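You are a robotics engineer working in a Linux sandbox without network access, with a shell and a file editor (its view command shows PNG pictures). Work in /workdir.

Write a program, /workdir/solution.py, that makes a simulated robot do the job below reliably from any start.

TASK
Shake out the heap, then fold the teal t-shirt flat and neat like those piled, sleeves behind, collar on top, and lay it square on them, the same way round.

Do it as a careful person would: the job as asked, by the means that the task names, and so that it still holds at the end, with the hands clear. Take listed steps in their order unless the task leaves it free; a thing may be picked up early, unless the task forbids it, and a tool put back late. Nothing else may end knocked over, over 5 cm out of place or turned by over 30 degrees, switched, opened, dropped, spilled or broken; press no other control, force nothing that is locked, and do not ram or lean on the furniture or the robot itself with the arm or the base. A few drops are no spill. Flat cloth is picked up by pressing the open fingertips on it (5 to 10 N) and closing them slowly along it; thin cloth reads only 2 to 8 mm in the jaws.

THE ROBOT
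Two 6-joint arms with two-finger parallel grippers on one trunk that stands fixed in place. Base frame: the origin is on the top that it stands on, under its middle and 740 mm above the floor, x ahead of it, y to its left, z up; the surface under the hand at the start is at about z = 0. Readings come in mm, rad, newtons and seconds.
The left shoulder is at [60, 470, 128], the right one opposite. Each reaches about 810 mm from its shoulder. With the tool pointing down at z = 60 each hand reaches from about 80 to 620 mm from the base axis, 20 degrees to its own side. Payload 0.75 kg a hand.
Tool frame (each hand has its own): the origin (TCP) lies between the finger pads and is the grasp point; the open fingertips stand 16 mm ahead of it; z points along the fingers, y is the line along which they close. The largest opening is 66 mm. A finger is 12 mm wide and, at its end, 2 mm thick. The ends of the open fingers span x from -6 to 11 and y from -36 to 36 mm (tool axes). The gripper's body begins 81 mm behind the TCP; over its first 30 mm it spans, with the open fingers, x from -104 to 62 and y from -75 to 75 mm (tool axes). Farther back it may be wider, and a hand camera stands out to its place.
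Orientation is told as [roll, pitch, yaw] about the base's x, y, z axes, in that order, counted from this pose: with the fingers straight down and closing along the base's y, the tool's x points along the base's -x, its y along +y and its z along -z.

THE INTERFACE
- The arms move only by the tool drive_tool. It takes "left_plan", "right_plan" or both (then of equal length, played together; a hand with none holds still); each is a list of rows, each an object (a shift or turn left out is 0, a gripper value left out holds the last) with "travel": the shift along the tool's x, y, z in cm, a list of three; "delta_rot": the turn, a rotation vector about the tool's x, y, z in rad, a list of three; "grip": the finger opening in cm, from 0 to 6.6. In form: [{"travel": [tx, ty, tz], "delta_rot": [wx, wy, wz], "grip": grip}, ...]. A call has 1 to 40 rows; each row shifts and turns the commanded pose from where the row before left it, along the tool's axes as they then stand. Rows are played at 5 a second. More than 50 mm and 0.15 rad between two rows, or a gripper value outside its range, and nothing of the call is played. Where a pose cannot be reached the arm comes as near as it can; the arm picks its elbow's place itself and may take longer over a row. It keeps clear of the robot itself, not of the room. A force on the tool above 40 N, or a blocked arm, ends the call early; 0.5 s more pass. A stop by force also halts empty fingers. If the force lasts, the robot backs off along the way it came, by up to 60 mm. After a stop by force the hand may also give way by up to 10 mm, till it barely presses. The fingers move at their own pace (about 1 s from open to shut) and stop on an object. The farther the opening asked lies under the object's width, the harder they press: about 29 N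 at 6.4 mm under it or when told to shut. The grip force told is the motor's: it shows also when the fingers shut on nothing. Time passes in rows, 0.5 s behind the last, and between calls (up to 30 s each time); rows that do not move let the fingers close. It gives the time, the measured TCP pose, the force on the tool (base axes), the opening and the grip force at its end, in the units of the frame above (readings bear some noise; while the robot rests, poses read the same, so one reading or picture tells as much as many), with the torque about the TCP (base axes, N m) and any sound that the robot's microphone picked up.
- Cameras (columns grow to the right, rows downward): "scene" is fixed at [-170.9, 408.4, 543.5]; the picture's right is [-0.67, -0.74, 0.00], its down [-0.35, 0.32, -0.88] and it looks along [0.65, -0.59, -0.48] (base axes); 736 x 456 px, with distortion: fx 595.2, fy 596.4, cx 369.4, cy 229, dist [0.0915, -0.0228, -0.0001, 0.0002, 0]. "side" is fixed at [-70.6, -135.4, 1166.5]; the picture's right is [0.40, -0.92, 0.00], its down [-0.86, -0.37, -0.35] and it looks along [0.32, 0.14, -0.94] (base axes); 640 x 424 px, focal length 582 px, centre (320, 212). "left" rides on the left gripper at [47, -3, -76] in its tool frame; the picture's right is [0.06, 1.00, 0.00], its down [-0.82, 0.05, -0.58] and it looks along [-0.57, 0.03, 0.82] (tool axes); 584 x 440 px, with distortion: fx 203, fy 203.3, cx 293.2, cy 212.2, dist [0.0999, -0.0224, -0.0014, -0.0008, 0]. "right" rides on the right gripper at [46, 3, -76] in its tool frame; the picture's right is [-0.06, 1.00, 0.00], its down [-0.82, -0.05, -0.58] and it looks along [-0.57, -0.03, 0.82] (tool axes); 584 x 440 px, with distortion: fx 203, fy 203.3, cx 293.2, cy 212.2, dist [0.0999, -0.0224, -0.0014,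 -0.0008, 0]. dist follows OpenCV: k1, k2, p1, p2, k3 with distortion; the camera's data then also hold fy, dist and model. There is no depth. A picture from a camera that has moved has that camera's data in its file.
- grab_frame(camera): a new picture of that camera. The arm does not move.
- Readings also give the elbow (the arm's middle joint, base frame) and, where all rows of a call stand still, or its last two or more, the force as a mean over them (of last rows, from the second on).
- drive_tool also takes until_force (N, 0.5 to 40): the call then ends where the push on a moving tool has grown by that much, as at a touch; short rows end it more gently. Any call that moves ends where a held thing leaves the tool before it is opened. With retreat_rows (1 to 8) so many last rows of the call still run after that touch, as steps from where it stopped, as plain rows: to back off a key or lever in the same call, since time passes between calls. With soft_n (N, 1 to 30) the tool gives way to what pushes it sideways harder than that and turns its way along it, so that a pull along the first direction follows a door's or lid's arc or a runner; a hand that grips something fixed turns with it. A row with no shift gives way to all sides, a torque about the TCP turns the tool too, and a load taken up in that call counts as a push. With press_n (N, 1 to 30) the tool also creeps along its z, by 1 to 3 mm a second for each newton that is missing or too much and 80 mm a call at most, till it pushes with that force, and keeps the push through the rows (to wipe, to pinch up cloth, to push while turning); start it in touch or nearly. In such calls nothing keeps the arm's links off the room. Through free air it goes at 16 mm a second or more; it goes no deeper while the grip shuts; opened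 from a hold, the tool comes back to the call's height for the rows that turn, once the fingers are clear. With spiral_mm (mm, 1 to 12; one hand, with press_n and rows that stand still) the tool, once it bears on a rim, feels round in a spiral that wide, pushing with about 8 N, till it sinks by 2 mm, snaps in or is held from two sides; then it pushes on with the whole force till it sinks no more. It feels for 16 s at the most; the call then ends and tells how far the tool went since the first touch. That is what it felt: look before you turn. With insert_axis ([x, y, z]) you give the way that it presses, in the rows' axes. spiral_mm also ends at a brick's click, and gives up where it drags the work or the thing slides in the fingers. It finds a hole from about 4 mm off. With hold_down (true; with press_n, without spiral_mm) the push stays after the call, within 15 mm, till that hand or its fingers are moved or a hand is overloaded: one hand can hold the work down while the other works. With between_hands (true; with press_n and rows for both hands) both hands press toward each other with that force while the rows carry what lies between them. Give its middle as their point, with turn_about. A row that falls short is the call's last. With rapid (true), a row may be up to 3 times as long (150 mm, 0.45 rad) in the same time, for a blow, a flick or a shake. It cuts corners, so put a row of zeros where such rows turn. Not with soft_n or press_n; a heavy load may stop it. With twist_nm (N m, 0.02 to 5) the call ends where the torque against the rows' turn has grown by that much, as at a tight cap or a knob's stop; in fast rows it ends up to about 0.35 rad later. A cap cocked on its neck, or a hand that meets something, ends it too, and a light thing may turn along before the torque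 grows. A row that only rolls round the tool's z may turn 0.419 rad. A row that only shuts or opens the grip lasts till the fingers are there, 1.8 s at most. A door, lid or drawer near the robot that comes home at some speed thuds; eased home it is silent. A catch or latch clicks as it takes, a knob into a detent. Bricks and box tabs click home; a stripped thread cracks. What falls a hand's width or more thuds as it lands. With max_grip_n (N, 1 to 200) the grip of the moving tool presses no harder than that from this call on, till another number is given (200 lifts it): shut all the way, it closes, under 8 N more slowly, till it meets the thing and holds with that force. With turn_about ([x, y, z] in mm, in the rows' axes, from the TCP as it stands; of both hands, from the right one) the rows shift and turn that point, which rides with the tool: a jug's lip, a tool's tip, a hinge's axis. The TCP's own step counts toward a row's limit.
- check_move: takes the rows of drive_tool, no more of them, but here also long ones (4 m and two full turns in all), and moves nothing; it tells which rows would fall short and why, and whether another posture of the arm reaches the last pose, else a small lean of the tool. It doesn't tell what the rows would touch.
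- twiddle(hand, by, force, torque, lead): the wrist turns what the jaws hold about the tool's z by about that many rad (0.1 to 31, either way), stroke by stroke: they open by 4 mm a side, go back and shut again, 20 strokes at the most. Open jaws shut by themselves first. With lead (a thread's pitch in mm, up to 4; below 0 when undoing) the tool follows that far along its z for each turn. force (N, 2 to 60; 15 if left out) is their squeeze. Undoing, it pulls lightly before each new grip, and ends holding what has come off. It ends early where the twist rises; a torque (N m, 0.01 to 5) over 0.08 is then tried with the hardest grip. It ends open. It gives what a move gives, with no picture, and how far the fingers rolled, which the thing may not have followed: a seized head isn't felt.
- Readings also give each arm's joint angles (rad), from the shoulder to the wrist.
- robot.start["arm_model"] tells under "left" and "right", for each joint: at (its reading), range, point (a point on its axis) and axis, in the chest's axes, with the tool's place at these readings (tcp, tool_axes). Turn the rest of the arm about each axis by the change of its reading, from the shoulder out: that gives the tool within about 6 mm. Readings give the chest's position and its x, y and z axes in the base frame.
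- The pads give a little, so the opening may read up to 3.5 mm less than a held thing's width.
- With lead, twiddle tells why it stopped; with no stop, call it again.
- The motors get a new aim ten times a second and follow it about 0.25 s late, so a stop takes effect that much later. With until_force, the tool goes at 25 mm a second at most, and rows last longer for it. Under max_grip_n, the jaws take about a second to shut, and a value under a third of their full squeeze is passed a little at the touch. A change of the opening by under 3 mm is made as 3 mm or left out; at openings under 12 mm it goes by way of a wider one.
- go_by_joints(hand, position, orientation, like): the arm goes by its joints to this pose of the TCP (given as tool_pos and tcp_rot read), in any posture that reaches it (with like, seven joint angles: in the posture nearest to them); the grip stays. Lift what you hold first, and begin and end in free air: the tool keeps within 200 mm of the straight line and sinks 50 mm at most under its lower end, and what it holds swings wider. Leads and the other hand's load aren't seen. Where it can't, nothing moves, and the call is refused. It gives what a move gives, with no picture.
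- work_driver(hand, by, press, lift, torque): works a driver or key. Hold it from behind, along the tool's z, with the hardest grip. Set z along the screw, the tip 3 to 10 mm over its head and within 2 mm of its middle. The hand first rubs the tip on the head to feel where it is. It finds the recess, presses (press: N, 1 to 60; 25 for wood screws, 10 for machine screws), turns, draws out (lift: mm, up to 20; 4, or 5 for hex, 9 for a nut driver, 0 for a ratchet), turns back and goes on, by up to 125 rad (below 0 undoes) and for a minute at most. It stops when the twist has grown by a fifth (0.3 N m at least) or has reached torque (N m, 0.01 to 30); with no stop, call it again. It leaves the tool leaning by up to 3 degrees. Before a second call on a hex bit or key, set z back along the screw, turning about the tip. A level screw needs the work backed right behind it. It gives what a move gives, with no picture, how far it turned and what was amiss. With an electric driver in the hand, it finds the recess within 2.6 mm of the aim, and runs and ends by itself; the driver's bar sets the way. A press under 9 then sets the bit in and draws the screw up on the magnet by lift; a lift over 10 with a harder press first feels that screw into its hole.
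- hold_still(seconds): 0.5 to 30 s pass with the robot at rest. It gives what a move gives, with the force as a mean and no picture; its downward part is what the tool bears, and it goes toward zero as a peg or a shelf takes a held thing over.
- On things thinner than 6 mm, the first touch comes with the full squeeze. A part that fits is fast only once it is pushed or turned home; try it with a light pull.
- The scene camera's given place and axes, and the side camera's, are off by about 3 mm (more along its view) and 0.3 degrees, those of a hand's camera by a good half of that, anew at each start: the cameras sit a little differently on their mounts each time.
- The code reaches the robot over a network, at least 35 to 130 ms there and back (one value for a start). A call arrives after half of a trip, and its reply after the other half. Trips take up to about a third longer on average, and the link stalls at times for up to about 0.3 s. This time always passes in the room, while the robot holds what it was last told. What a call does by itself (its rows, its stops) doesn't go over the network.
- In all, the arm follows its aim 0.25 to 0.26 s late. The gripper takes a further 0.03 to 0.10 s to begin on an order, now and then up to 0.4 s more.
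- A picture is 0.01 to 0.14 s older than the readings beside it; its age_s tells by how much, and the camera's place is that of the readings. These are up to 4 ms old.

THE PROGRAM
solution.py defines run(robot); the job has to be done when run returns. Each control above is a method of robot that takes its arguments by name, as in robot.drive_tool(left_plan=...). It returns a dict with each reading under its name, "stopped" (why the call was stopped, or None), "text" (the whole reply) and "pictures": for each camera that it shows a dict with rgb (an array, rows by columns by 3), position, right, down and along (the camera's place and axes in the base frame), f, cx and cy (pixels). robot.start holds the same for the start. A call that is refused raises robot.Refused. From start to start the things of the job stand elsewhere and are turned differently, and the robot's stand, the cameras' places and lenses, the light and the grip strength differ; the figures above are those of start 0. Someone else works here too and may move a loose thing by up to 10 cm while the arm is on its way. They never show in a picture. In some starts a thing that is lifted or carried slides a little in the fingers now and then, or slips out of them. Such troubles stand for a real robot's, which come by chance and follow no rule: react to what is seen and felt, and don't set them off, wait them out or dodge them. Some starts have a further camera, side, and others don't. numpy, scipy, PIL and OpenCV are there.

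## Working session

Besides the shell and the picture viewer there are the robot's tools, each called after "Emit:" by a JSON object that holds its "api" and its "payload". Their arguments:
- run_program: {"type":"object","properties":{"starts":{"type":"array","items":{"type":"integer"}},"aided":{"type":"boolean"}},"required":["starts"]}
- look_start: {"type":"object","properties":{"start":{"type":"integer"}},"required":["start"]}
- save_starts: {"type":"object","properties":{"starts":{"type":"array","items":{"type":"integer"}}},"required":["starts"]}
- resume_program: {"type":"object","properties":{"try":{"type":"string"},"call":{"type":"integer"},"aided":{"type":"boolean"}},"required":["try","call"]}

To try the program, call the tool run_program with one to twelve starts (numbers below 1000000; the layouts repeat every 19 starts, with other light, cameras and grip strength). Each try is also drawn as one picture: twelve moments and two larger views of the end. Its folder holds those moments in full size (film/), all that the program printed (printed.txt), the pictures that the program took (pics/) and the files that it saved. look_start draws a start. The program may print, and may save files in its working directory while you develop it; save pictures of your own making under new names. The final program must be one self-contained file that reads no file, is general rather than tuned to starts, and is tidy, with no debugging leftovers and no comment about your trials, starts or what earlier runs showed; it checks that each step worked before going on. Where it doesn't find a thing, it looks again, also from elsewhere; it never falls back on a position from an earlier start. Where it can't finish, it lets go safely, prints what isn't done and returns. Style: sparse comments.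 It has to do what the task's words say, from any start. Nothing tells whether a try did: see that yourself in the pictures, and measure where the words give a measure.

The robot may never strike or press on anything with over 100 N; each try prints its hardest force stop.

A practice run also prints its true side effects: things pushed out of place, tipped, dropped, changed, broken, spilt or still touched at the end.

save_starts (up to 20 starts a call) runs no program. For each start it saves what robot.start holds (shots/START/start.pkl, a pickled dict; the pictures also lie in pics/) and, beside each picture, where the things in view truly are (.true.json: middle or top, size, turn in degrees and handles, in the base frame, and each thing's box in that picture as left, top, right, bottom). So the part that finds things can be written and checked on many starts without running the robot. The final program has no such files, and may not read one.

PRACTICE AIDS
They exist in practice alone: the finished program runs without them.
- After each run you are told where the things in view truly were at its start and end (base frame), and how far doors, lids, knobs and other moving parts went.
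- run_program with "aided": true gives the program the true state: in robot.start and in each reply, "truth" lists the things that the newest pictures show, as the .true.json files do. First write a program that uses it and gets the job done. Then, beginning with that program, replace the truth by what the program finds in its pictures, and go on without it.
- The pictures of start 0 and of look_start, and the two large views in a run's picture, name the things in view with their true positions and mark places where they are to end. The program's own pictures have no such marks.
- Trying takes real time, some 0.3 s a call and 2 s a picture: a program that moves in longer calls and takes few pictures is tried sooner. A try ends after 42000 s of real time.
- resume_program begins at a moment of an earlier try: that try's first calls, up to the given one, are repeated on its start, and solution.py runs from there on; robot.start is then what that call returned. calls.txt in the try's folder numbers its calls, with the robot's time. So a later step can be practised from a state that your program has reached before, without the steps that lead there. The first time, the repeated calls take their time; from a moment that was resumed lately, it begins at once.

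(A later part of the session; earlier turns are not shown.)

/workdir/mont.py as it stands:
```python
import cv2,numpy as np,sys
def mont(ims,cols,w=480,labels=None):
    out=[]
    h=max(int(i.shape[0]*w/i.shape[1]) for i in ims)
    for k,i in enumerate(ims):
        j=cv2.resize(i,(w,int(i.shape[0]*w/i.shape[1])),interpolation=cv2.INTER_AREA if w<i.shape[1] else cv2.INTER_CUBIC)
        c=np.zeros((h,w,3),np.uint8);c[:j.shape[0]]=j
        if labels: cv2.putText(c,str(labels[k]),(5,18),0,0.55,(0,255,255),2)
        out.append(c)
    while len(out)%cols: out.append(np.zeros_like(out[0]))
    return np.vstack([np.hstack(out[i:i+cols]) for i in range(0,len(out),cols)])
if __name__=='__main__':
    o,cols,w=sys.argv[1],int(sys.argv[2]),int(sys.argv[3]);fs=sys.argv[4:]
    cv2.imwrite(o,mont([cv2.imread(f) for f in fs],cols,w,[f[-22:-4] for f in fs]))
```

View /workdir/v/a.png

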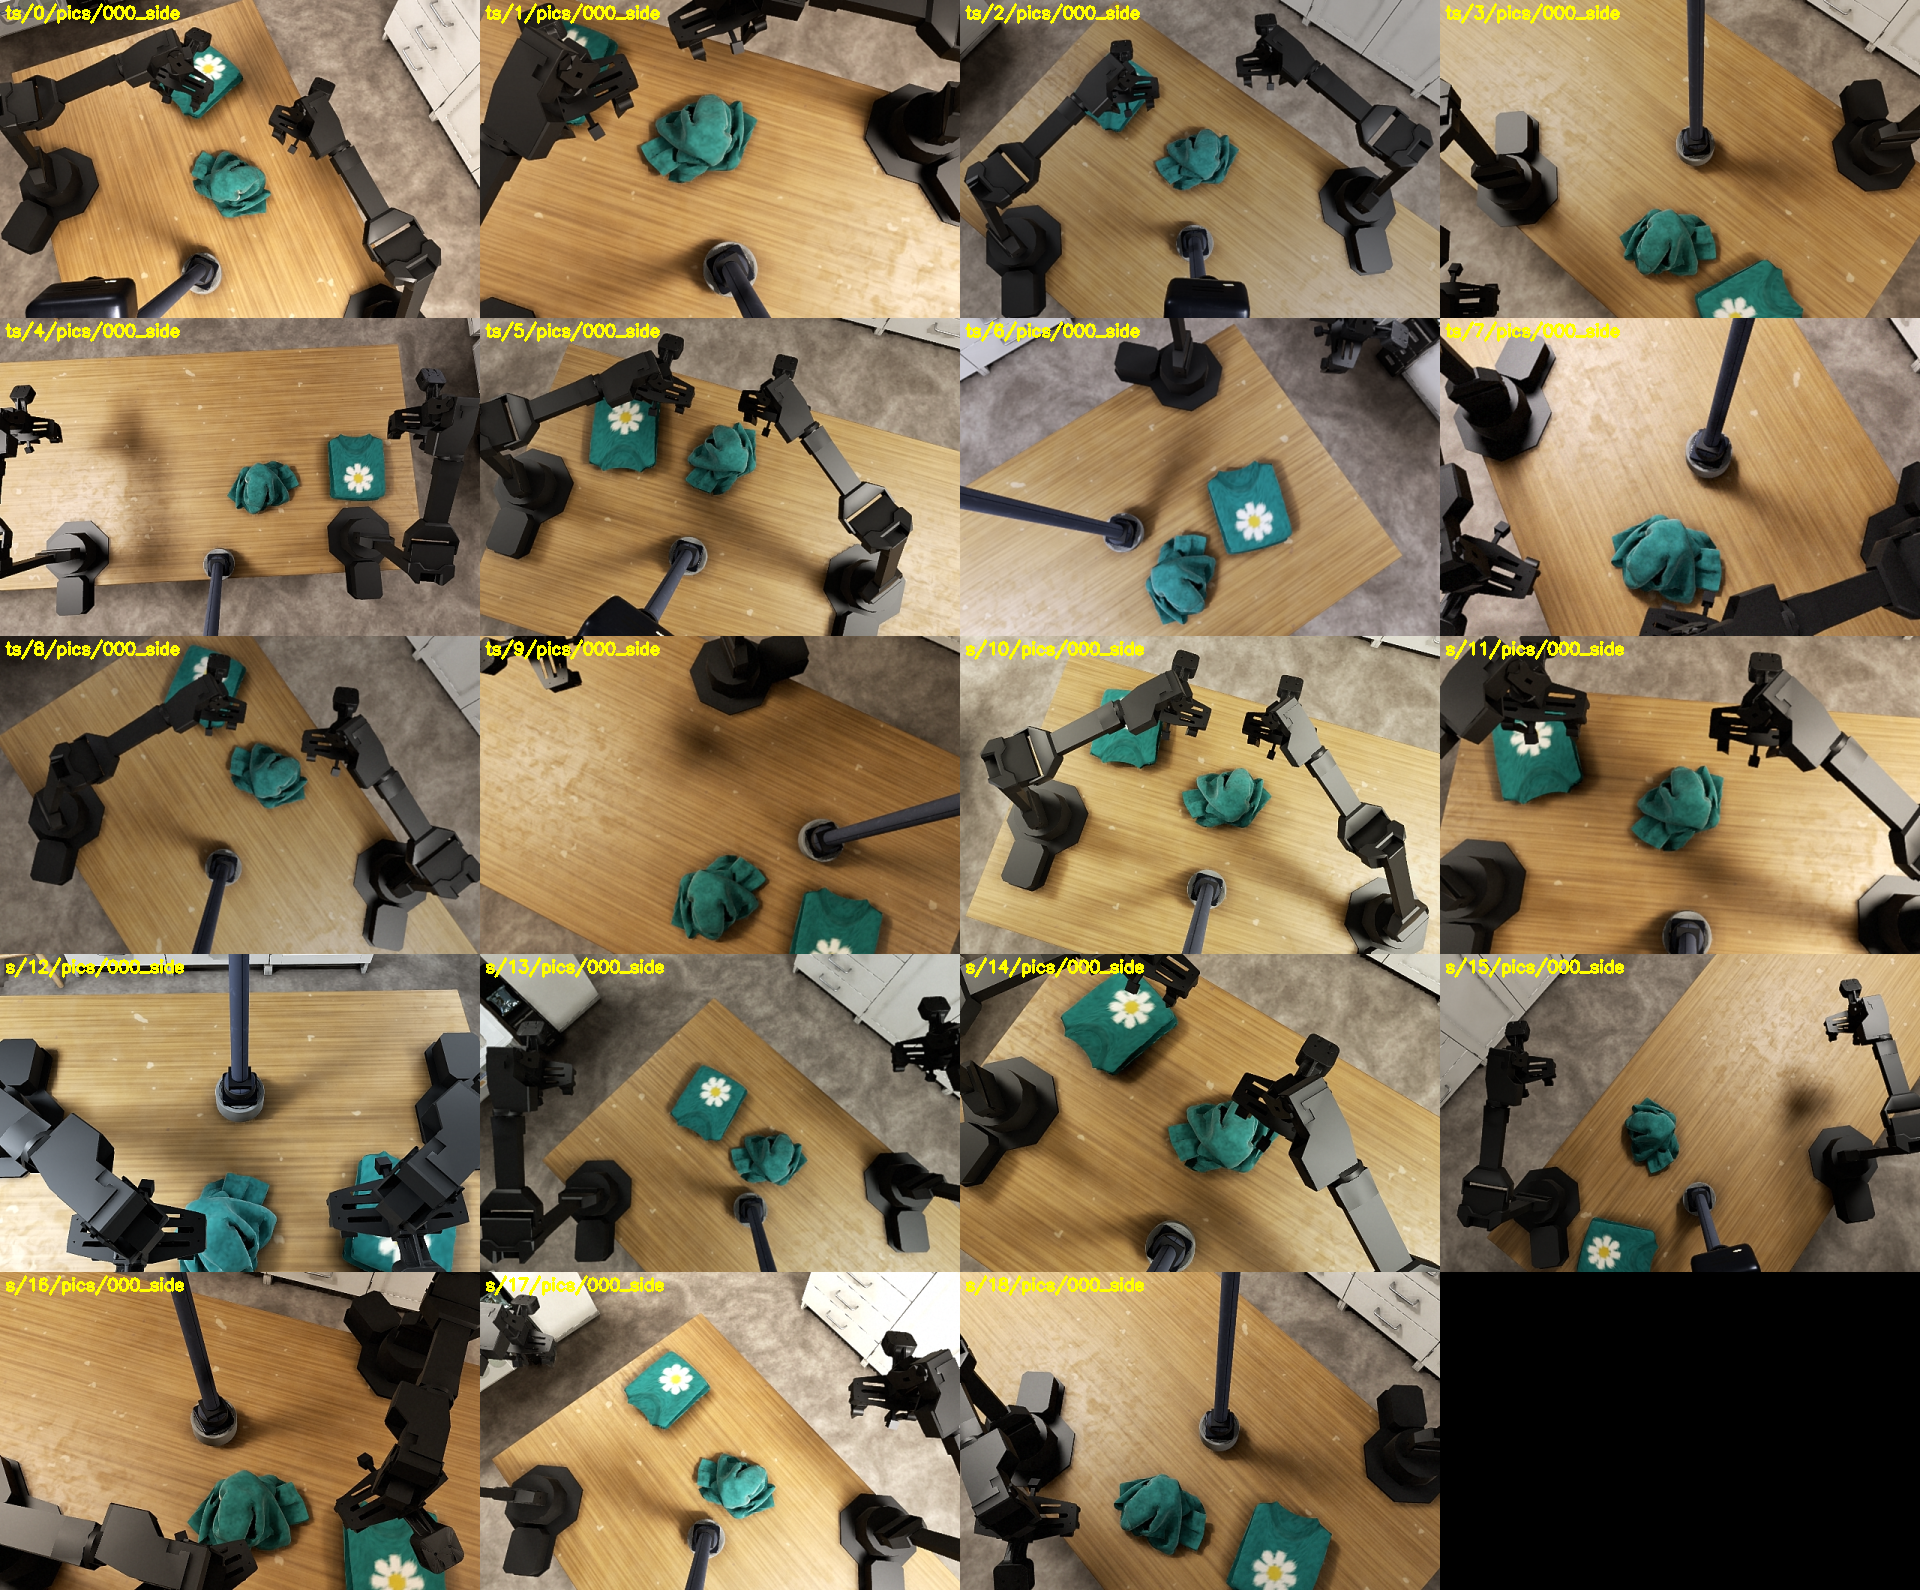

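View /workdir/v/b.png

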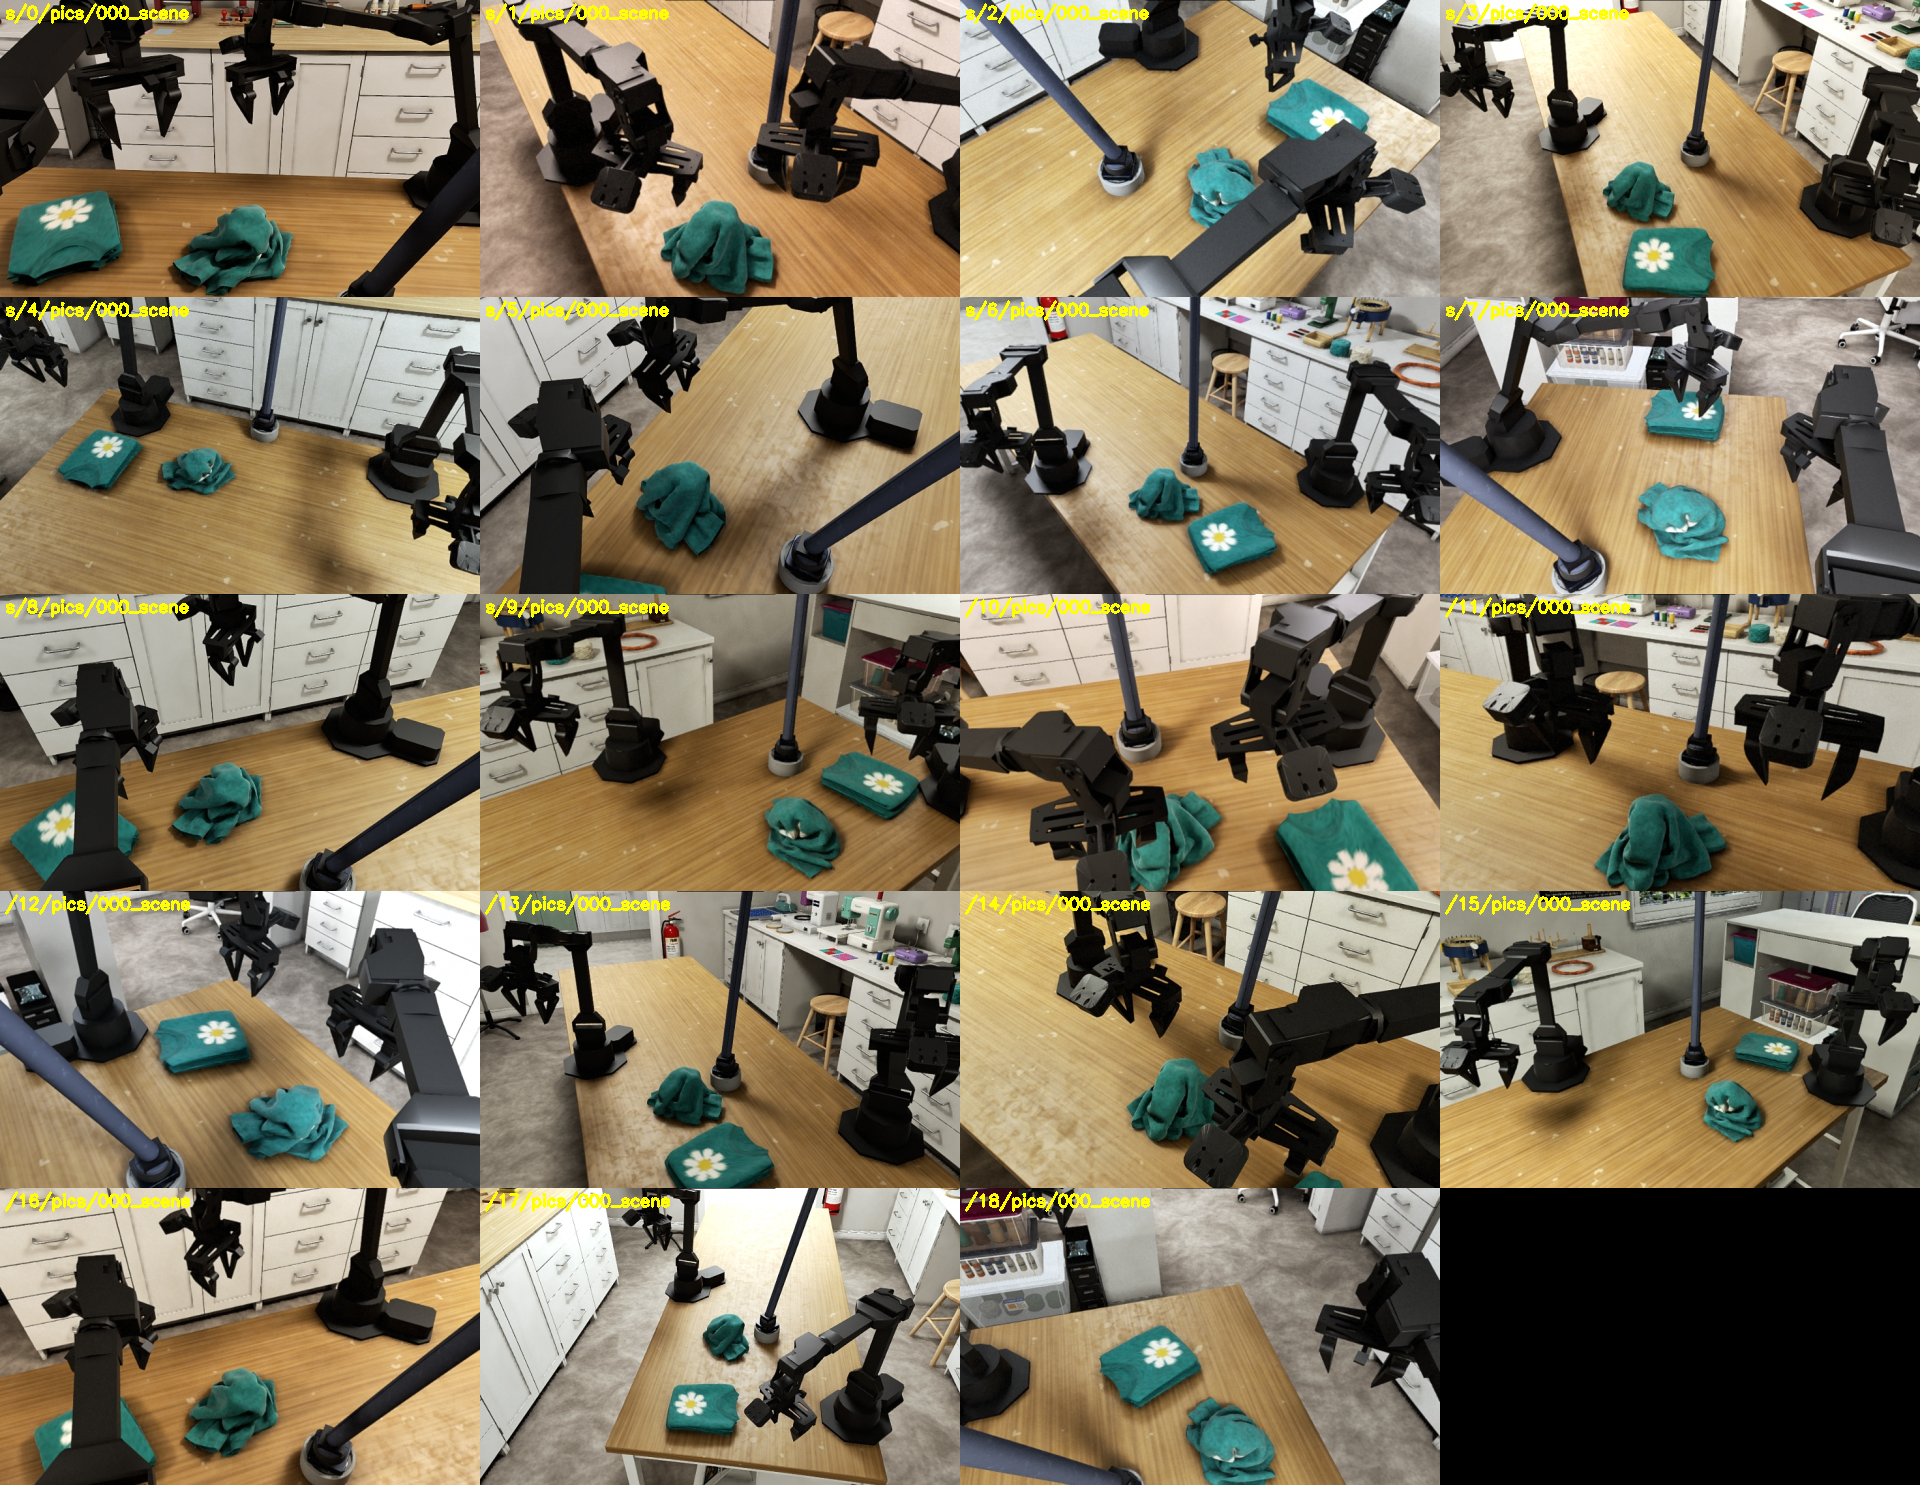

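```bash
cd /workdir; cat > util.py <<'E'
import cv2,numpy as np,pickle,json
from mont import mont
def proj(c,P):
    P=np.asarray(P,float)
    d=P-np.asarray(c['position'])
    x=d@np.asarray(c['right']);y=d@np.asarray(c['down']);z=d@np.asarray(c['along'])
    ok=z>1;z=np.where(ok,z,1);x=x/z;y=y/z
    k=c.get('dist')
    r2=x*x+y*y
    if k is not None:
        ok&=r2<3.2
        g=1+k[0]*r2+k[1]*r2*r2+k[4]*r2**3
        x,y=x*g+2*k[2]*x*y+k[3]*(r2+2*x*x),y*g+k[2]*(r2+2*y*y)+2*k[3]*x*y
    u=c['f']*x+c['cx'];v=c.get('fy',c['f'])*y+c['cy']
    return np.stack([np.where(ok,u,-99),np.where(ok,v,-99)],-1)
def top(c,z=0,x0=-300,x1=800,y0=-700,y1=700,s=2.0):
    X,Y=np.meshgrid(np.arange(x1,x0,-s),np.arange(y1,y0,-s),indexing='ij')
    uv=proj(c,np.stack([X,Y,np.full_like(X,z)],-1)).astype(np.float32)
    return cv2.remap(np.ascontiguousarray(c['rgb'][...,::-1]),uv[...,0],uv[...,1],cv2.INTER_CUBIC)
def grid(im,x0=-300,x1=800,y0=-700,y1=700,s=2.0,step=100):
    im=im.copy()
    for x in range(int(np.ceil(x0/step))*step,int(x1),step):
        for y in range(int(np.ceil(y0/step))*step,int(y1),step):
            cv2.drawMarker(im,(int((y1-y)/s),int((x1-x)/s)),(0,0,255) if x==0 or y==0 else (255,255,255),cv2.MARKER_CROSS,5,1)
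    return im
def load(f):
    c=json.load(open(f[:-4]+'.json'));c['rgb']=cv2.imread(f)[...,::-1];return c
def start(i): return pickle.load(open(f'shots/{i}/start.pkl','rb'))
E
python3 -c "
from util import *
ims=[]
for i in range(19):
    s=start(i);a=top(s['pictures']['side']);b=top(s['pictures']['scene'])
    m=(a.max(2)<70)&(b.max(2)>a.max(2))
    a[m]=b[m];ims.append(grid(a))
cv2.imwrite('v/a.png',mont(ims,4,490,list(range(19))))
ims=[]
for i,cam in ((6,'side'),(14,'side'),(4,'side')):
    s=start(i);t=json.load(open(f'shots/{i}/pics/000_side.true.json'))['things'][1]['centre']
    ims.append(top(s['pictures'][cam],42,t[0]-160,t[0]+160,t[1]-160,t[1]+160,.5))
for i,cam in ((1,'side'),(7,'side'),(11,'side')):
    s=start(i);t=json.load(open(f'shots/{i}/pics/000_side.true.json'))['things'][0]['centre']
    ims.append(top(s['pictures'][cam],20,t[0]-160,t[0]+160,t[1]-160,t[1]+160,.5))
cv2.imwrite('v/b.png',mont(ims,3,640))
"
```

```text
(no output)
```

View /workdir/v/a.png

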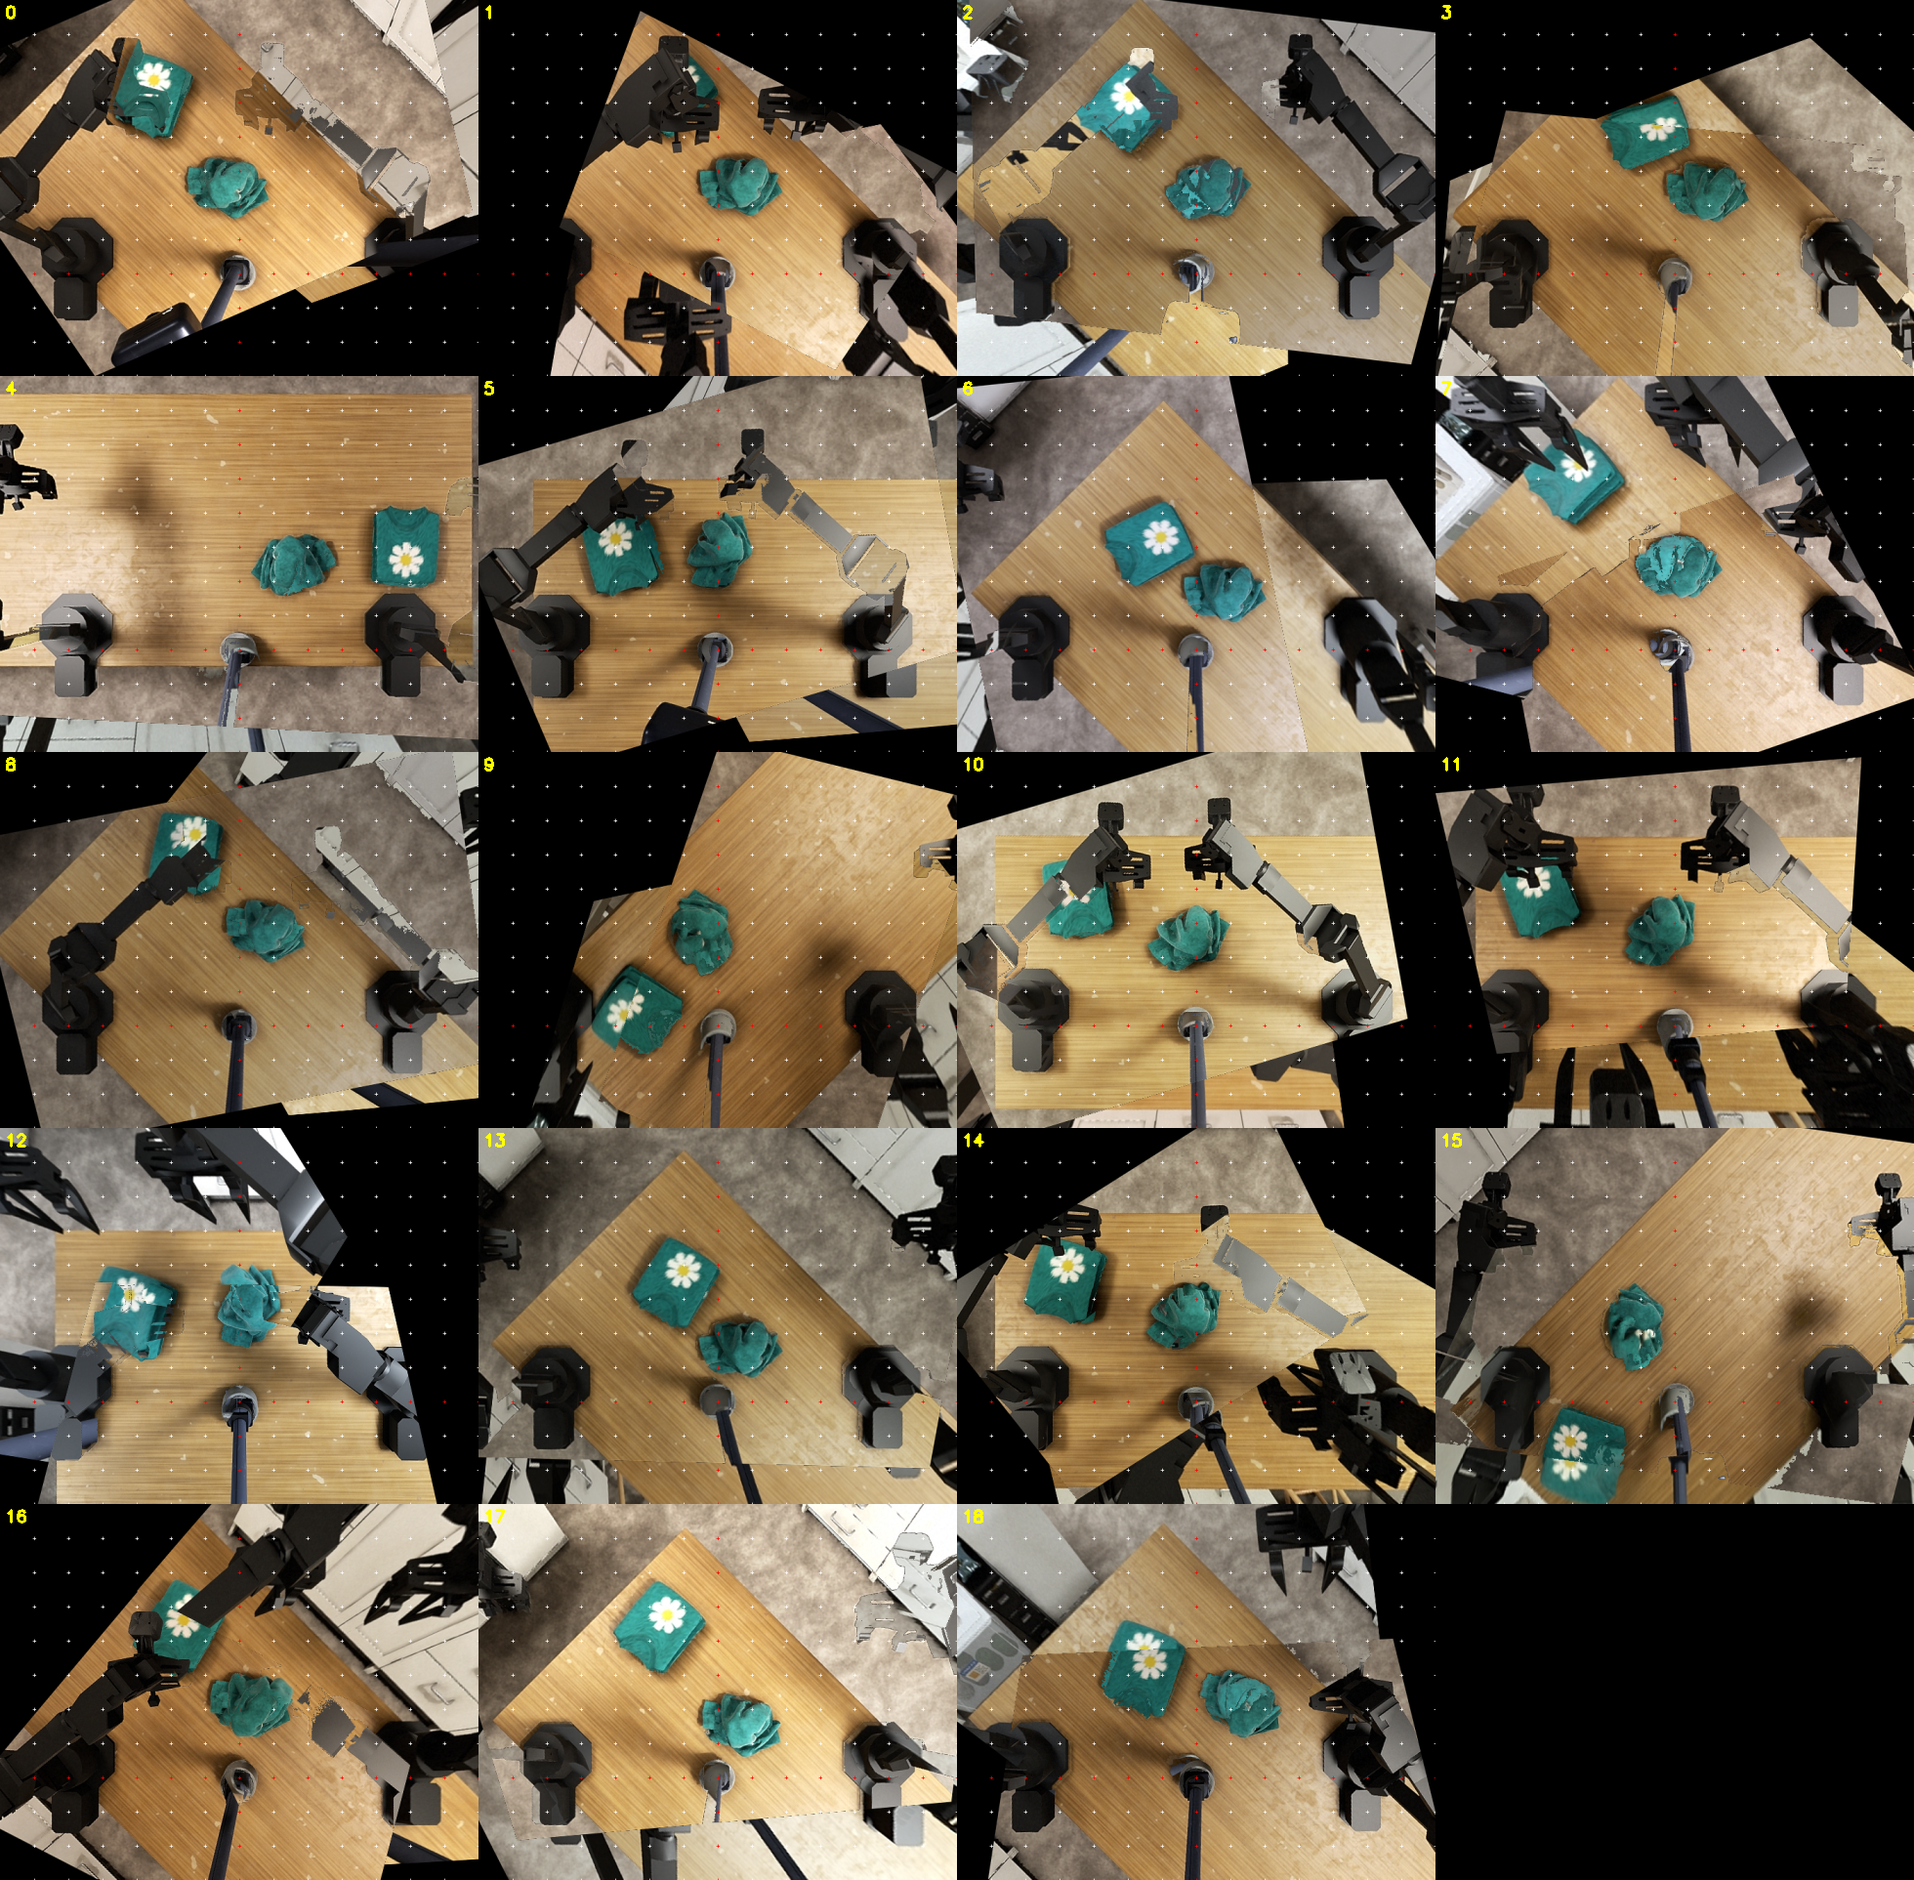

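View /workdir/v/b.png

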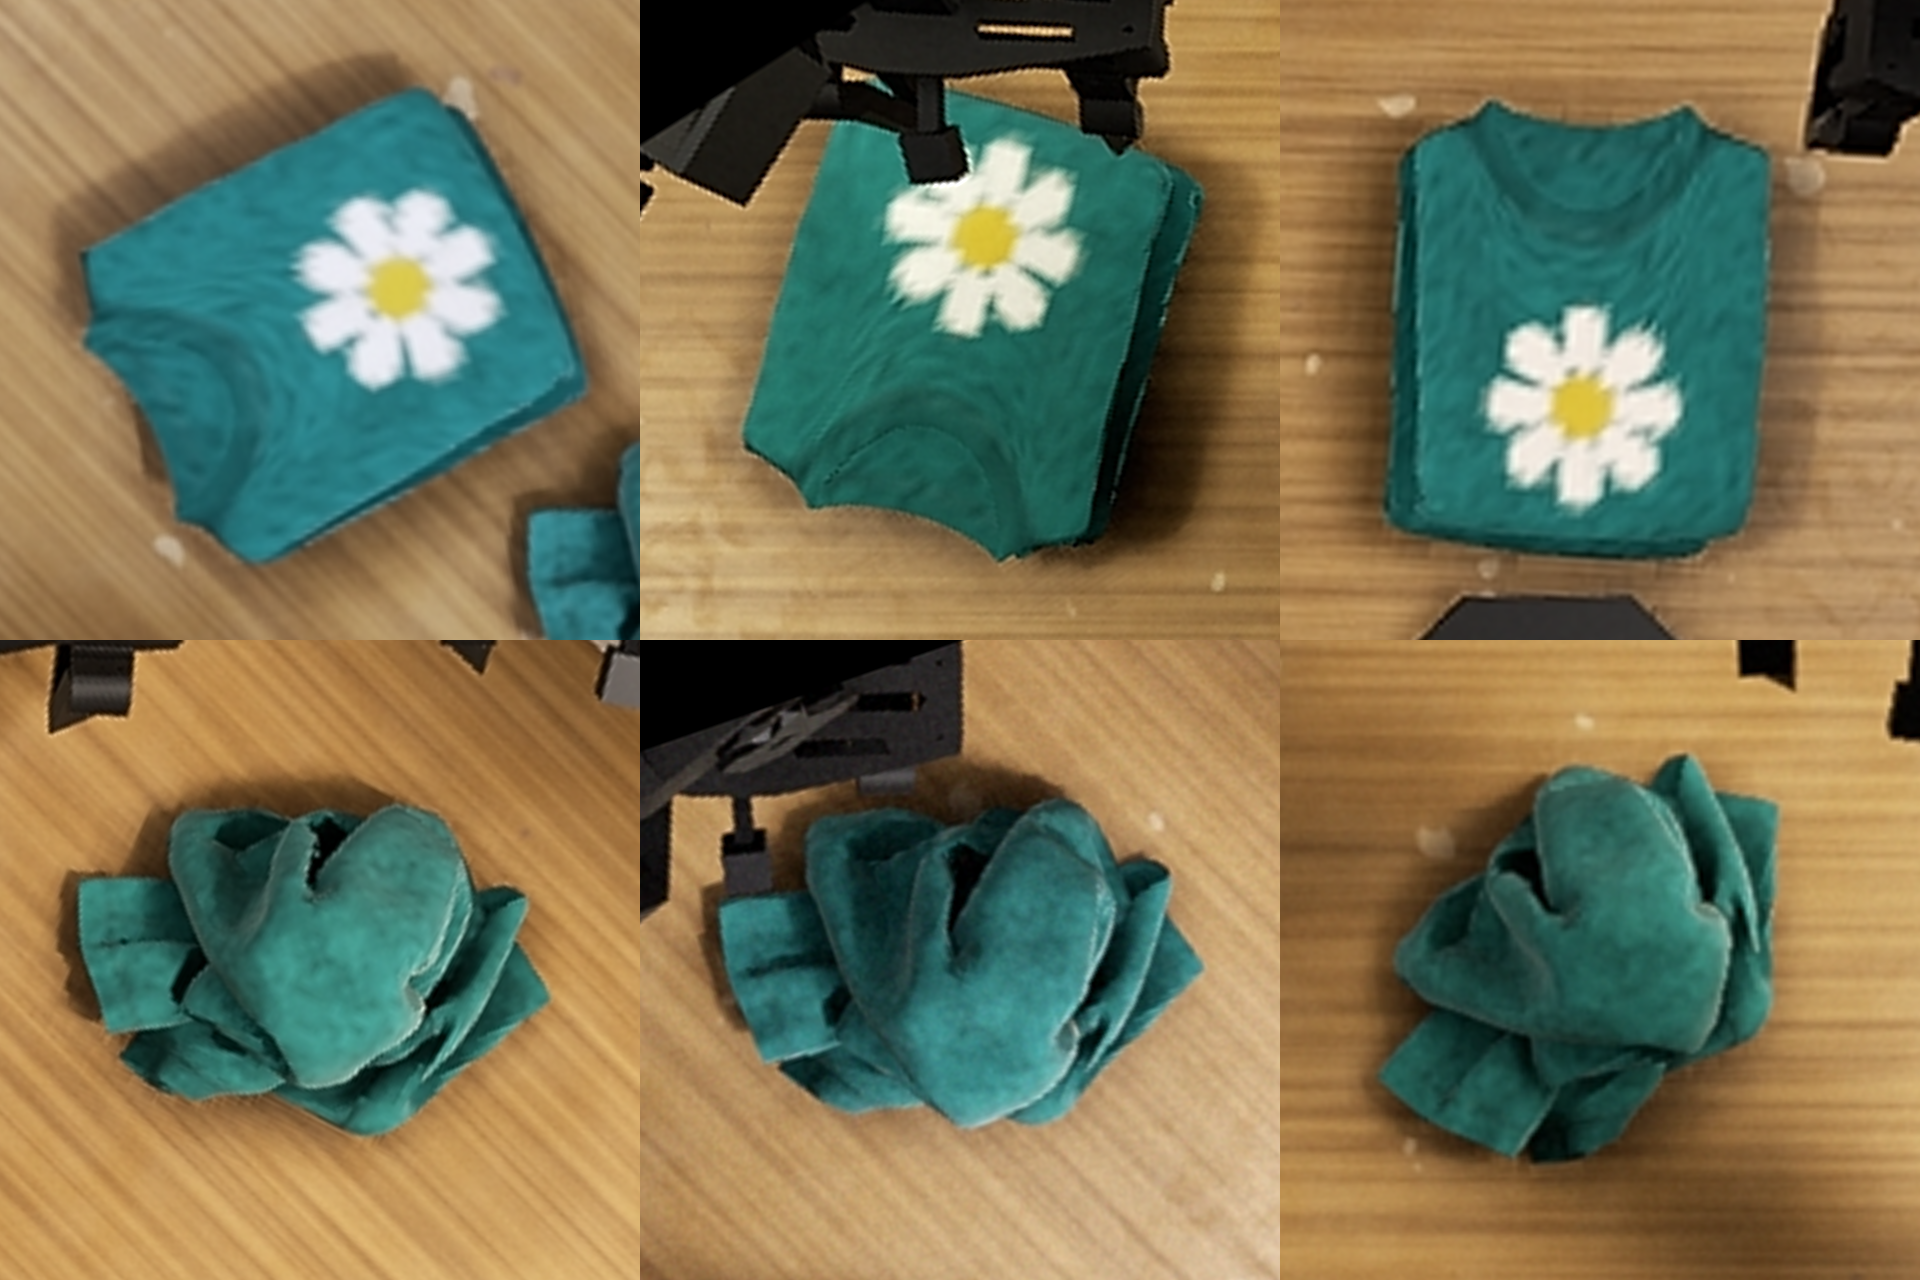

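Emit:
{"api": "save_starts", "payload": {"starts": [19,20,21,22,23,24,25,26,27,28,29,30,31,32,33,34,35,36,37,1006]}}

```text
shots/19: start.pkl, pics/000_scene.true.json, pics/000_right.true.json, pics/000_left.true.json, pics/000_side.true.json
shots/20: start.pkl, pics/000_scene.true.json, pics/000_right.true.json, pics/000_left.true.json, pics/000_side.true.json
shots/21: start.pkl, pics/000_scene.true.json, pics/000_right.true.json, pics/000_left.true.json, pics/000_side.true.json
shots/22: start.pkl, pics/000_scene.true.json, pics/000_right.true.json, pics/000_left.true.json, pics/000_side.true.json
shots/23: start.pkl, pics/000_scene.true.json, pics/000_right.true.json, pics/000_left.true.json, pics/000_side.true.json
shots/24: start.pkl, pics/000_scene.true.json, pics/000_right.true.json, pics/000_left.true.json, pics/000_side.true.json
shots/25: start.pkl, pics/000_scene.true.json, pics/000_right.true.json, pics/000_left.true.json, pics/000_side.true.json
shots/26: start.pkl, pics/000_scene.true.json, pics/000_right.true.json, pics/000_left.true.json, pics/000_side.true.json
shots/27: start.pkl, pics/000_scene.true.json, pics/000_right.true.json, pics/000_left.true.json, pics/000_side.true.json
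shots/28: start.pkl, pics/000_scene.true.json, pics/000_right.true.json, pics/000_left.true.json, pics/000_side.true.json
shots/29: start.pkl, pics/000_scene.true.json, pics/000_right.true.json, pics/000_left.true.json, pics/000_side.true.json
shots/30: start.pkl, pics/000_scene.true.json, pics/000_right.true.json, pics/000_left.true.json, pics/000_side.true.json
shots/31: start.pkl, pics/000_scene.true.json, pics/000_right.true.json, pics/000_left.true.json, pics/000_side.true.json
shots/32: start.pkl, pics/000_scene.true.json, pics/000_right.true.json, pics/000_left.true.json, pics/000_side.true.json
shots/33: start.pkl, pics/000_scene.true.json, pics/000_right.true.json, pics/000_left.true.json, pics/000_side.true.json
shots/34: start.pkl, pics/000_scene.true.json, pics/000_right.true.json, pics/000_left.true.json, pics/000_side.true.json
shots/35: start.pkl, pics/000_scene.true.json, pics/000_right.true.json, pics/000_left.true.json, pics/000_side.true.json
shots/36: start.pkl, pics/000_scene.true.json, pics/000_right.true.json, pics/000_left.true.json, pics/000_side.true.json
shots/37: start.pkl, pics/000_scene.true.json, pics/000_right.true.json, pics/000_left.true.json, pics/000_side.true.json
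shots/1006: start.pkl, pics/000_scene.true.json, pics/000_right.true.json, pics/000_left.true.json, pics/000_side.true.json
```

```bash
cd /workdir; python3 -c "
from util import *
for i in list(range(19,38))+[1006]:
    s=start(i)
    t=json.load(open(f'shots/{i}/pics/000_scene.true.json'))['things']
    print(i,i%19,{k:(v['position'].round().tolist(),v['f']) for k,v in s['pictures'].items() if k in('scene','side')},[(x['centre'],x.get('yaw')) for x in t[:2]],s['left_tool_pos'],s['right_tool_pos'])
"
```

```text
19 0 {'scene': ([-47.0, 476.0, 644.0], 595.2), 'side': ([90.0, -65.0, 867.0], 582.5)} [([247.0, 31.0, 32.0], None), ([506.0, 256.0, 31.0], 69.0)] [338.6, 243.8, 237.1] [344.4, -76.6, 235.0]
20 1 {'scene': ([781.0, -205.0, 614.0], 595.2), 'side': ([-25.0, -66.0, 864.0], 582.5)} [([254.0, -69.0, 32.0], None), ([520.0, 136.0, 31.0], 43.0)] [332.6, 116.6, 263.2] [312.4, -163.3, 236.8]
21 2 {'scene': ([-88.0, -336.0, 752.0], 595.2), 'side': ([320.0, 85.0, 907.0], 582.5)} [([236.0, -39.0, 32.0], None), ([473.0, 191.0, 31.0], 47.0)] [336.5, 104.1, 235.3] [304.5, -177.7, 236.6]
22 3 {'scene': ([1035.0, -312.0, 659.0], 576.6), 'side': ([598.0, -108.0, 1051.0], 582.5)} [([241.0, -95.0, 32.0], None)] [396.8, 469.9, 275.3] [306.1, -397.0, 281.9]
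23 4 {'scene': ([1014.0, -102.0, 1175.0], 595.2), 'side': ([-46.0, -56.0, 1093.0], 558.7)} [([249.0, -155.0, 32.0], None), ([301.0, -481.0, 31.0], -92.0)] [396.9, 470.6, 281.4] [275.1, -382.8, 286.4]
24 5 {'scene': ([582.0, 78.0, 717.0], 595.2), 'side': ([-24.0, -142.0, 833.0], 582.5)} [([288.0, -16.0, 32.0], None), ([273.0, 273.0, 31.0], 104.0)] [325.0, 137.1, 236.0] [322.3, -143.2, 236.7]
25 6 {'scene': ([1029.0, -103.0, 774.0], 557.1), 'side': ([195.0, 78.0, 1106.0], 489.7)} [([168.0, -85.0, 32.0], None), ([308.0, 139.0, 31.0], 28.0)] [395.7, 470.5, 203.4] [268.5, -396.8, 354.9]
26 7 {'scene': ([-110.0, -473.0, 624.0], 595.2), 'side': ([-40.0, -97.0, 1228.0], 582.5)} [([239.0, -13.0, 32.0], None), ([485.0, 283.0, 31.0], 42.0)] [337.2, 104.1, 257.0] [304.0, -179.6, 275.5]
27 8 {'scene': ([-14.0, 459.0, 691.0], 595.2), 'side': ([137.0, -103.0, 905.0], 582.5)} [([275.0, -76.0, 32.0], None), ([493.0, 154.0, 31.0], 79.0)] [335.2, 109.5, 235.6] [311.1, -166.9, 291.9]
28 9 {'scene': ([-146.0, 415.0, 627.0], 595.2), 'side': ([204.0, 47.0, 1000.0], 560.8)} [([280.0, 44.0, 32.0], None), ([50.0, 224.0, 31.0], 145.0)] [308.6, 171.7, 236.5] [396.0, -469.5, 231.4]
29 10 {'scene': ([798.0, 57.0, 536.0], 595.2), 'side': ([-4.0, 71.0, 863.0], 582.5)} [([248.0, 14.0, 32.0], None), ([359.0, 337.0, 31.0], 98.0)] [325.9, 261.6, 236.9] [337.8, -101.5, 235.7]
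30 11 {'scene': ([723.0, 114.0, 581.0], 595.2), 'side': ([80.0, 214.0, 842.0], 582.5)} [([275.0, 33.0, 32.0], None), ([368.0, 384.0, 31.0], 110.0)] [307.3, 174.5, 275.2] [281.7, -62.5, 268.6]
31 12 {'scene': ([16.0, 401.0, 754.0], 595.2), 'side': ([-38.0, -164.0, 1192.0], 582.5)} [([279.0, -36.0, 32.0], None), ([249.0, 295.0, 31.0], 73.0)] [303.4, 181.5, 280.2] [333.7, -112.7, 235.3]
32 13 {'scene': ([1025.0, 308.0, 693.0], 595.2), 'side': ([126.0, 101.0, 1048.0], 422.0)} [([150.0, -70.0, 32.0], None), ([333.0, 121.0, 31.0], 59.0)] [396.6, 469.4, 276.2] [289.3, -345.5, 282.0]
33 14 {'scene': ([754.0, 102.0, 537.0], 595.2), 'side': ([-16.0, 169.0, 836.0], 582.5)} [([254.0, 26.0, 32.0], None), ([344.0, 372.0, 31.0], 74.0)] [299.7, 187.8, 277.5] [286.9, -30.4, 234.8]
34 15 {'scene': ([642.0, -658.0, 765.0], 479.5), 'side': ([19.0, -56.0, 1004.0], 430.5)} [([223.0, 113.0, 32.0], None)] [289.6, 302.6, 329.4] [395.2, -469.6, 203.4]
35 16 {'scene': ([-205.0, -439.0, 570.0], 595.2), 'side': ([-77.0, -167.0, 1208.0], 582.5)} [([211.0, -30.0, 32.0], None), ([421.0, 180.0, 31.0], 60.0)] [344.4, 73.3, 235.3] [304.5, -178.1, 270.5]
36 17 {'scene': ([1255.0, 536.0, 919.0], 595.2), 'side': ([465.0, -15.0, 1086.0], 582.5)} [([150.0, -70.0, 32.0], None), ([425.0, 170.0, 31.0], 51.0)] [397.2, 469.8, 307.2] [346.1, -374.4, 312.2]
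37 18 {'scene': ([772.0, 442.0, 914.0], 595.2), 'side': ([370.0, -68.0, 1113.0], 582.5)} [([208.0, -134.0, 32.0], None), ([299.0, 149.0, 31.0], 68.0)] [396.7, 469.4, 270.8] [376.7, -437.9, 276.5]
1006 18 {'scene': ([927.0, -21.0, 954.0], 521.4), 'side': ([174.0, -102.0, 1088.0], 333.1)} [([208.0, -134.0, 32.0], None), ([299.0, 149.0, 31.0], 68.0)] [396.5, 469.3, 264.2] [399.1, -450.7, 269.8]
```

```bash
cd /workdir; cat > solution.py <<'E'
import numpy as np, time, pickle
from scipy.spatial.transform import Rotation as Rot
R0=np.diag([-1.,1,-1])
def rot(r): return Rot.from_euler('xyz',r).as_matrix()@R0
def pose(r,h): return np.array(r[h+'_tool_pos']),rot(r[h+'_tcp_rot'])
def rows(p,R,q,Q,g=None,step=40,ang=.13):
    w=Rot.from_matrix(R.T@Q).as_rotvec()
    n=max(1,int(np.ceil(max(np.linalg.norm(q-p)/step,np.linalg.norm(w)/ang))))
    out=[]
    for i in range(n):
        Ri=R@Rot.from_rotvec(w*i/n).as_matrix()
        d={'travel':list(Ri.T@(q-p)/n/10),'delta_rot':list(w/n)}
        if g is not None:d['grip']=g
        out.append(d)
    return out
def run(robot):
    r=robot.start
    def show(tag,r):
        print(tag,round(time.time()-t0,1),r['time'],r['right_tool_pos'],r['right_tcp_rot'],r['right_wrist_force'],r['right_opening'],r['right_grasp_force'],r['stopped'],list(r.get('pictures',{})))
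        for t in r.get('truth',[]):
            if t['name']=='teal t-shirt':print('    ',t)
    t0=time.time()
    print([m for m in dir(robot) if not m.startswith('_')])
    print(r['truth'])
    c=np.array([t for t in r['truth'] if t['name']=='teal t-shirt'][0]['centre'])
    p,R=pose(r,'right')
    q=np.array([c[0],c[1],200.]);Q=rot([0,0,.8])
    r=robot.drive_tool(right_plan=rows(p,R,q,Q));show('above',r);print(r['text']);print(q)
    for i in range(2):
        r=robot.drive_tool(right_plan=[{'travel':[0,0,0]}]);show('zero',r)
    r=robot.drive_tool(right_plan=rows(q,Q,q-[0,0,120],Q));show('down',r);q=q-[0,0,120]
    r=robot.drive_tool(right_plan=[{'grip':0}]);show('shut',r)
    q2=np.array([c[0],c[1],330.])
    r=robot.drive_tool(right_plan=rows(q,Q,q2,Q));show('up',r);print(r['text'])
    q3=np.array([300,-50,600.]);Q3=rot([0,-1.4,1.0])
    r=robot.drive_tool(right_plan=rows(q2,Q,q3,Q3));show('up',r);print(r['text'])
    r=robot.grab_frame(camera='side');show('side',r);print(r['text'])
    r=robot.grab_frame(camera='scene');show('scene',r)
    r=robot.hold_still(seconds=2);show('still',r)
E
```

```text
(no output)
```

Emit:
{"api": "run_program", "payload": {"starts": [4], "aided": true}}

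```text
start 4: the program crashed; ended at 12 s after 8 calls; force stops 0; side effects: daisy tee is still touched; picture: runs/003_start4/film.png
truly, at the start (base frame, mm): teal t-shirt middle [248.0, -155.0, 32.0], its own corners (two of the hem, then the upper outer ends) [[174.0, -127.0, 1.0], [244.0, -149.0, 1.0], [254.0, -265.0, 1.0], [229.0, -62.0, 1.0]], the middle of its top edge [316.0, -209.0, 5.0], 20% lying open; folded teal t-shirt middle [301.0, -481.0, 31.0], turned -92.0 degrees; folded teal t-shirt middle [299.0, -481.0, 10.0], turned -95.0 degrees
truly, at the end (base frame, mm): teal t-shirt middle [324.0, -28.0, 480.0], its own corners (two of the hem, then the upper outer ends) [[309.0, -41.0, 415.0], [334.0, 24.0, 424.0], [337.0, -59.0, 350.0], [285.0, 6.0, 352.0]], the middle of its top edge [384.0, -36.0, 400.0], 12% lying open

left_grasp_force: 0.0
left_joint angles: [-0.003, -0.066, 0.0, 1.733, 0.002, 1.491, -0.003]
left_elbow: [98.9, 469.9, 431.1]
right_tool_pos: [247.6, -155.1, 325.0]
right_tcp_rot: [-0.01, 0.005, 0.8]
right_wrist_force: [-4.6, -9.9, -7.3]
right_wrist_torque: [0.11, -0.2, 0.0]
right_opening: 3.6
right_grasp_force: 27.5
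right_joint angles: [1.038, 0.091, 0.0, 1.129, -0.009, 1.93, 0.236]
right_elbow: [104.0, -394.9, 421.0]
right joints allow a turn about the tool's z of: [2.793, -3.142]
chest position: [0.1, -0.1, 128.0]
chest axes: [[1.0, 0.0, 0.0], [0.0, 1.0, 0.0], [0.0, 0.0, 1.0]]
up 53.7 12.4 [295.5, -45.4, 592.8] [-0.063, -1.375, 1.061] [-5.1, -9.8, -12.7] 3.6 27.1 None []
     {'name': 'teal t-shirt', 'centre': [325.0, -27.0, 480.0], 'corners': [[345.0, -110.0, 430.0], [404.0, -25.0, 399.0], [333.0, 74.0, 395.0], [239.0, -49.0, 458.0]], 'top_z': 617.0, 'own_corners': [[311.0, -39.0, 415.0], [336.0, 27.0, 424.0], [336.0, -56.0, 351.0], [284.0, 10.0, 353.0]], 'lies_open': 0.12, 'neck': [387.0, -34.0, 401.0]}
time: 12.4
left_tool_pos: [395.0, 470.6, 202.9]
left_tcp_rot: [-0.002, 0.014, 0.0]
left_wrist_force: [1.8, -0.3, 0.7]
left_wrist_torque: [0.07, 0.15, 0.0]
left_opening: 66.1
left_grasp_force: 0.0
left_joint angles: [-0.003, -0.066, 0.0, 1.733, 0.002, 1.491, -0.003]
left_elbow: [98.9, 469.9, 431.1]
right_tool_pos: [295.5, -45.4, 592.8]
right_tcp_rot: [-0.063, -1.375, 1.061]
right_wrist_force: [-5.1, -9.8, -12.7]
right_wrist_torque: [-0.25, 0.14, -0.08]
right_opening: 3.6
right_grasp_force: 27.1
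right_joint angles: [1.11, 0.042, 0.0, 0.771, -0.133, 0.958, 0.086]
right_elbow: [92.1, -405.0, 425.2]
right joints allow a turn about the tool's z of: [2.967, -3.142]
chest position: [0.1, -0.1, 128.0]
chest axes: [[1.0, 0.0, 0.0], [0.0, 1.0, 0.0], [0.0, 0.0, 1.0]]
Traceback (most recent call last):
  File "solution.py", line 37, in run
    r=robot.grab_frame(camera='side');show('side',r);print(r['text'])
                                      ~~~~^^^^^^^^^^
  File "solution.py", line 19, in show
    print(tag,round(time.time()-t0,1),r['time'],r['right_tool_pos'],r['right_tcp_rot'],r['right_wrist_force'],r['right_opening'],r['right_grasp_force'],r['stopped'],list(r.get('pictures',{})))
                                      ~^^^^^^^^
KeyError: 'time'
```

```bash
cd /workdir; ls -R | grep -v shots | tail -5; ls
```

```text
000_side.png

./v:
a.png
b.png
mont.py
pics
runs
shots
solution.py
start0
util.py
v
```

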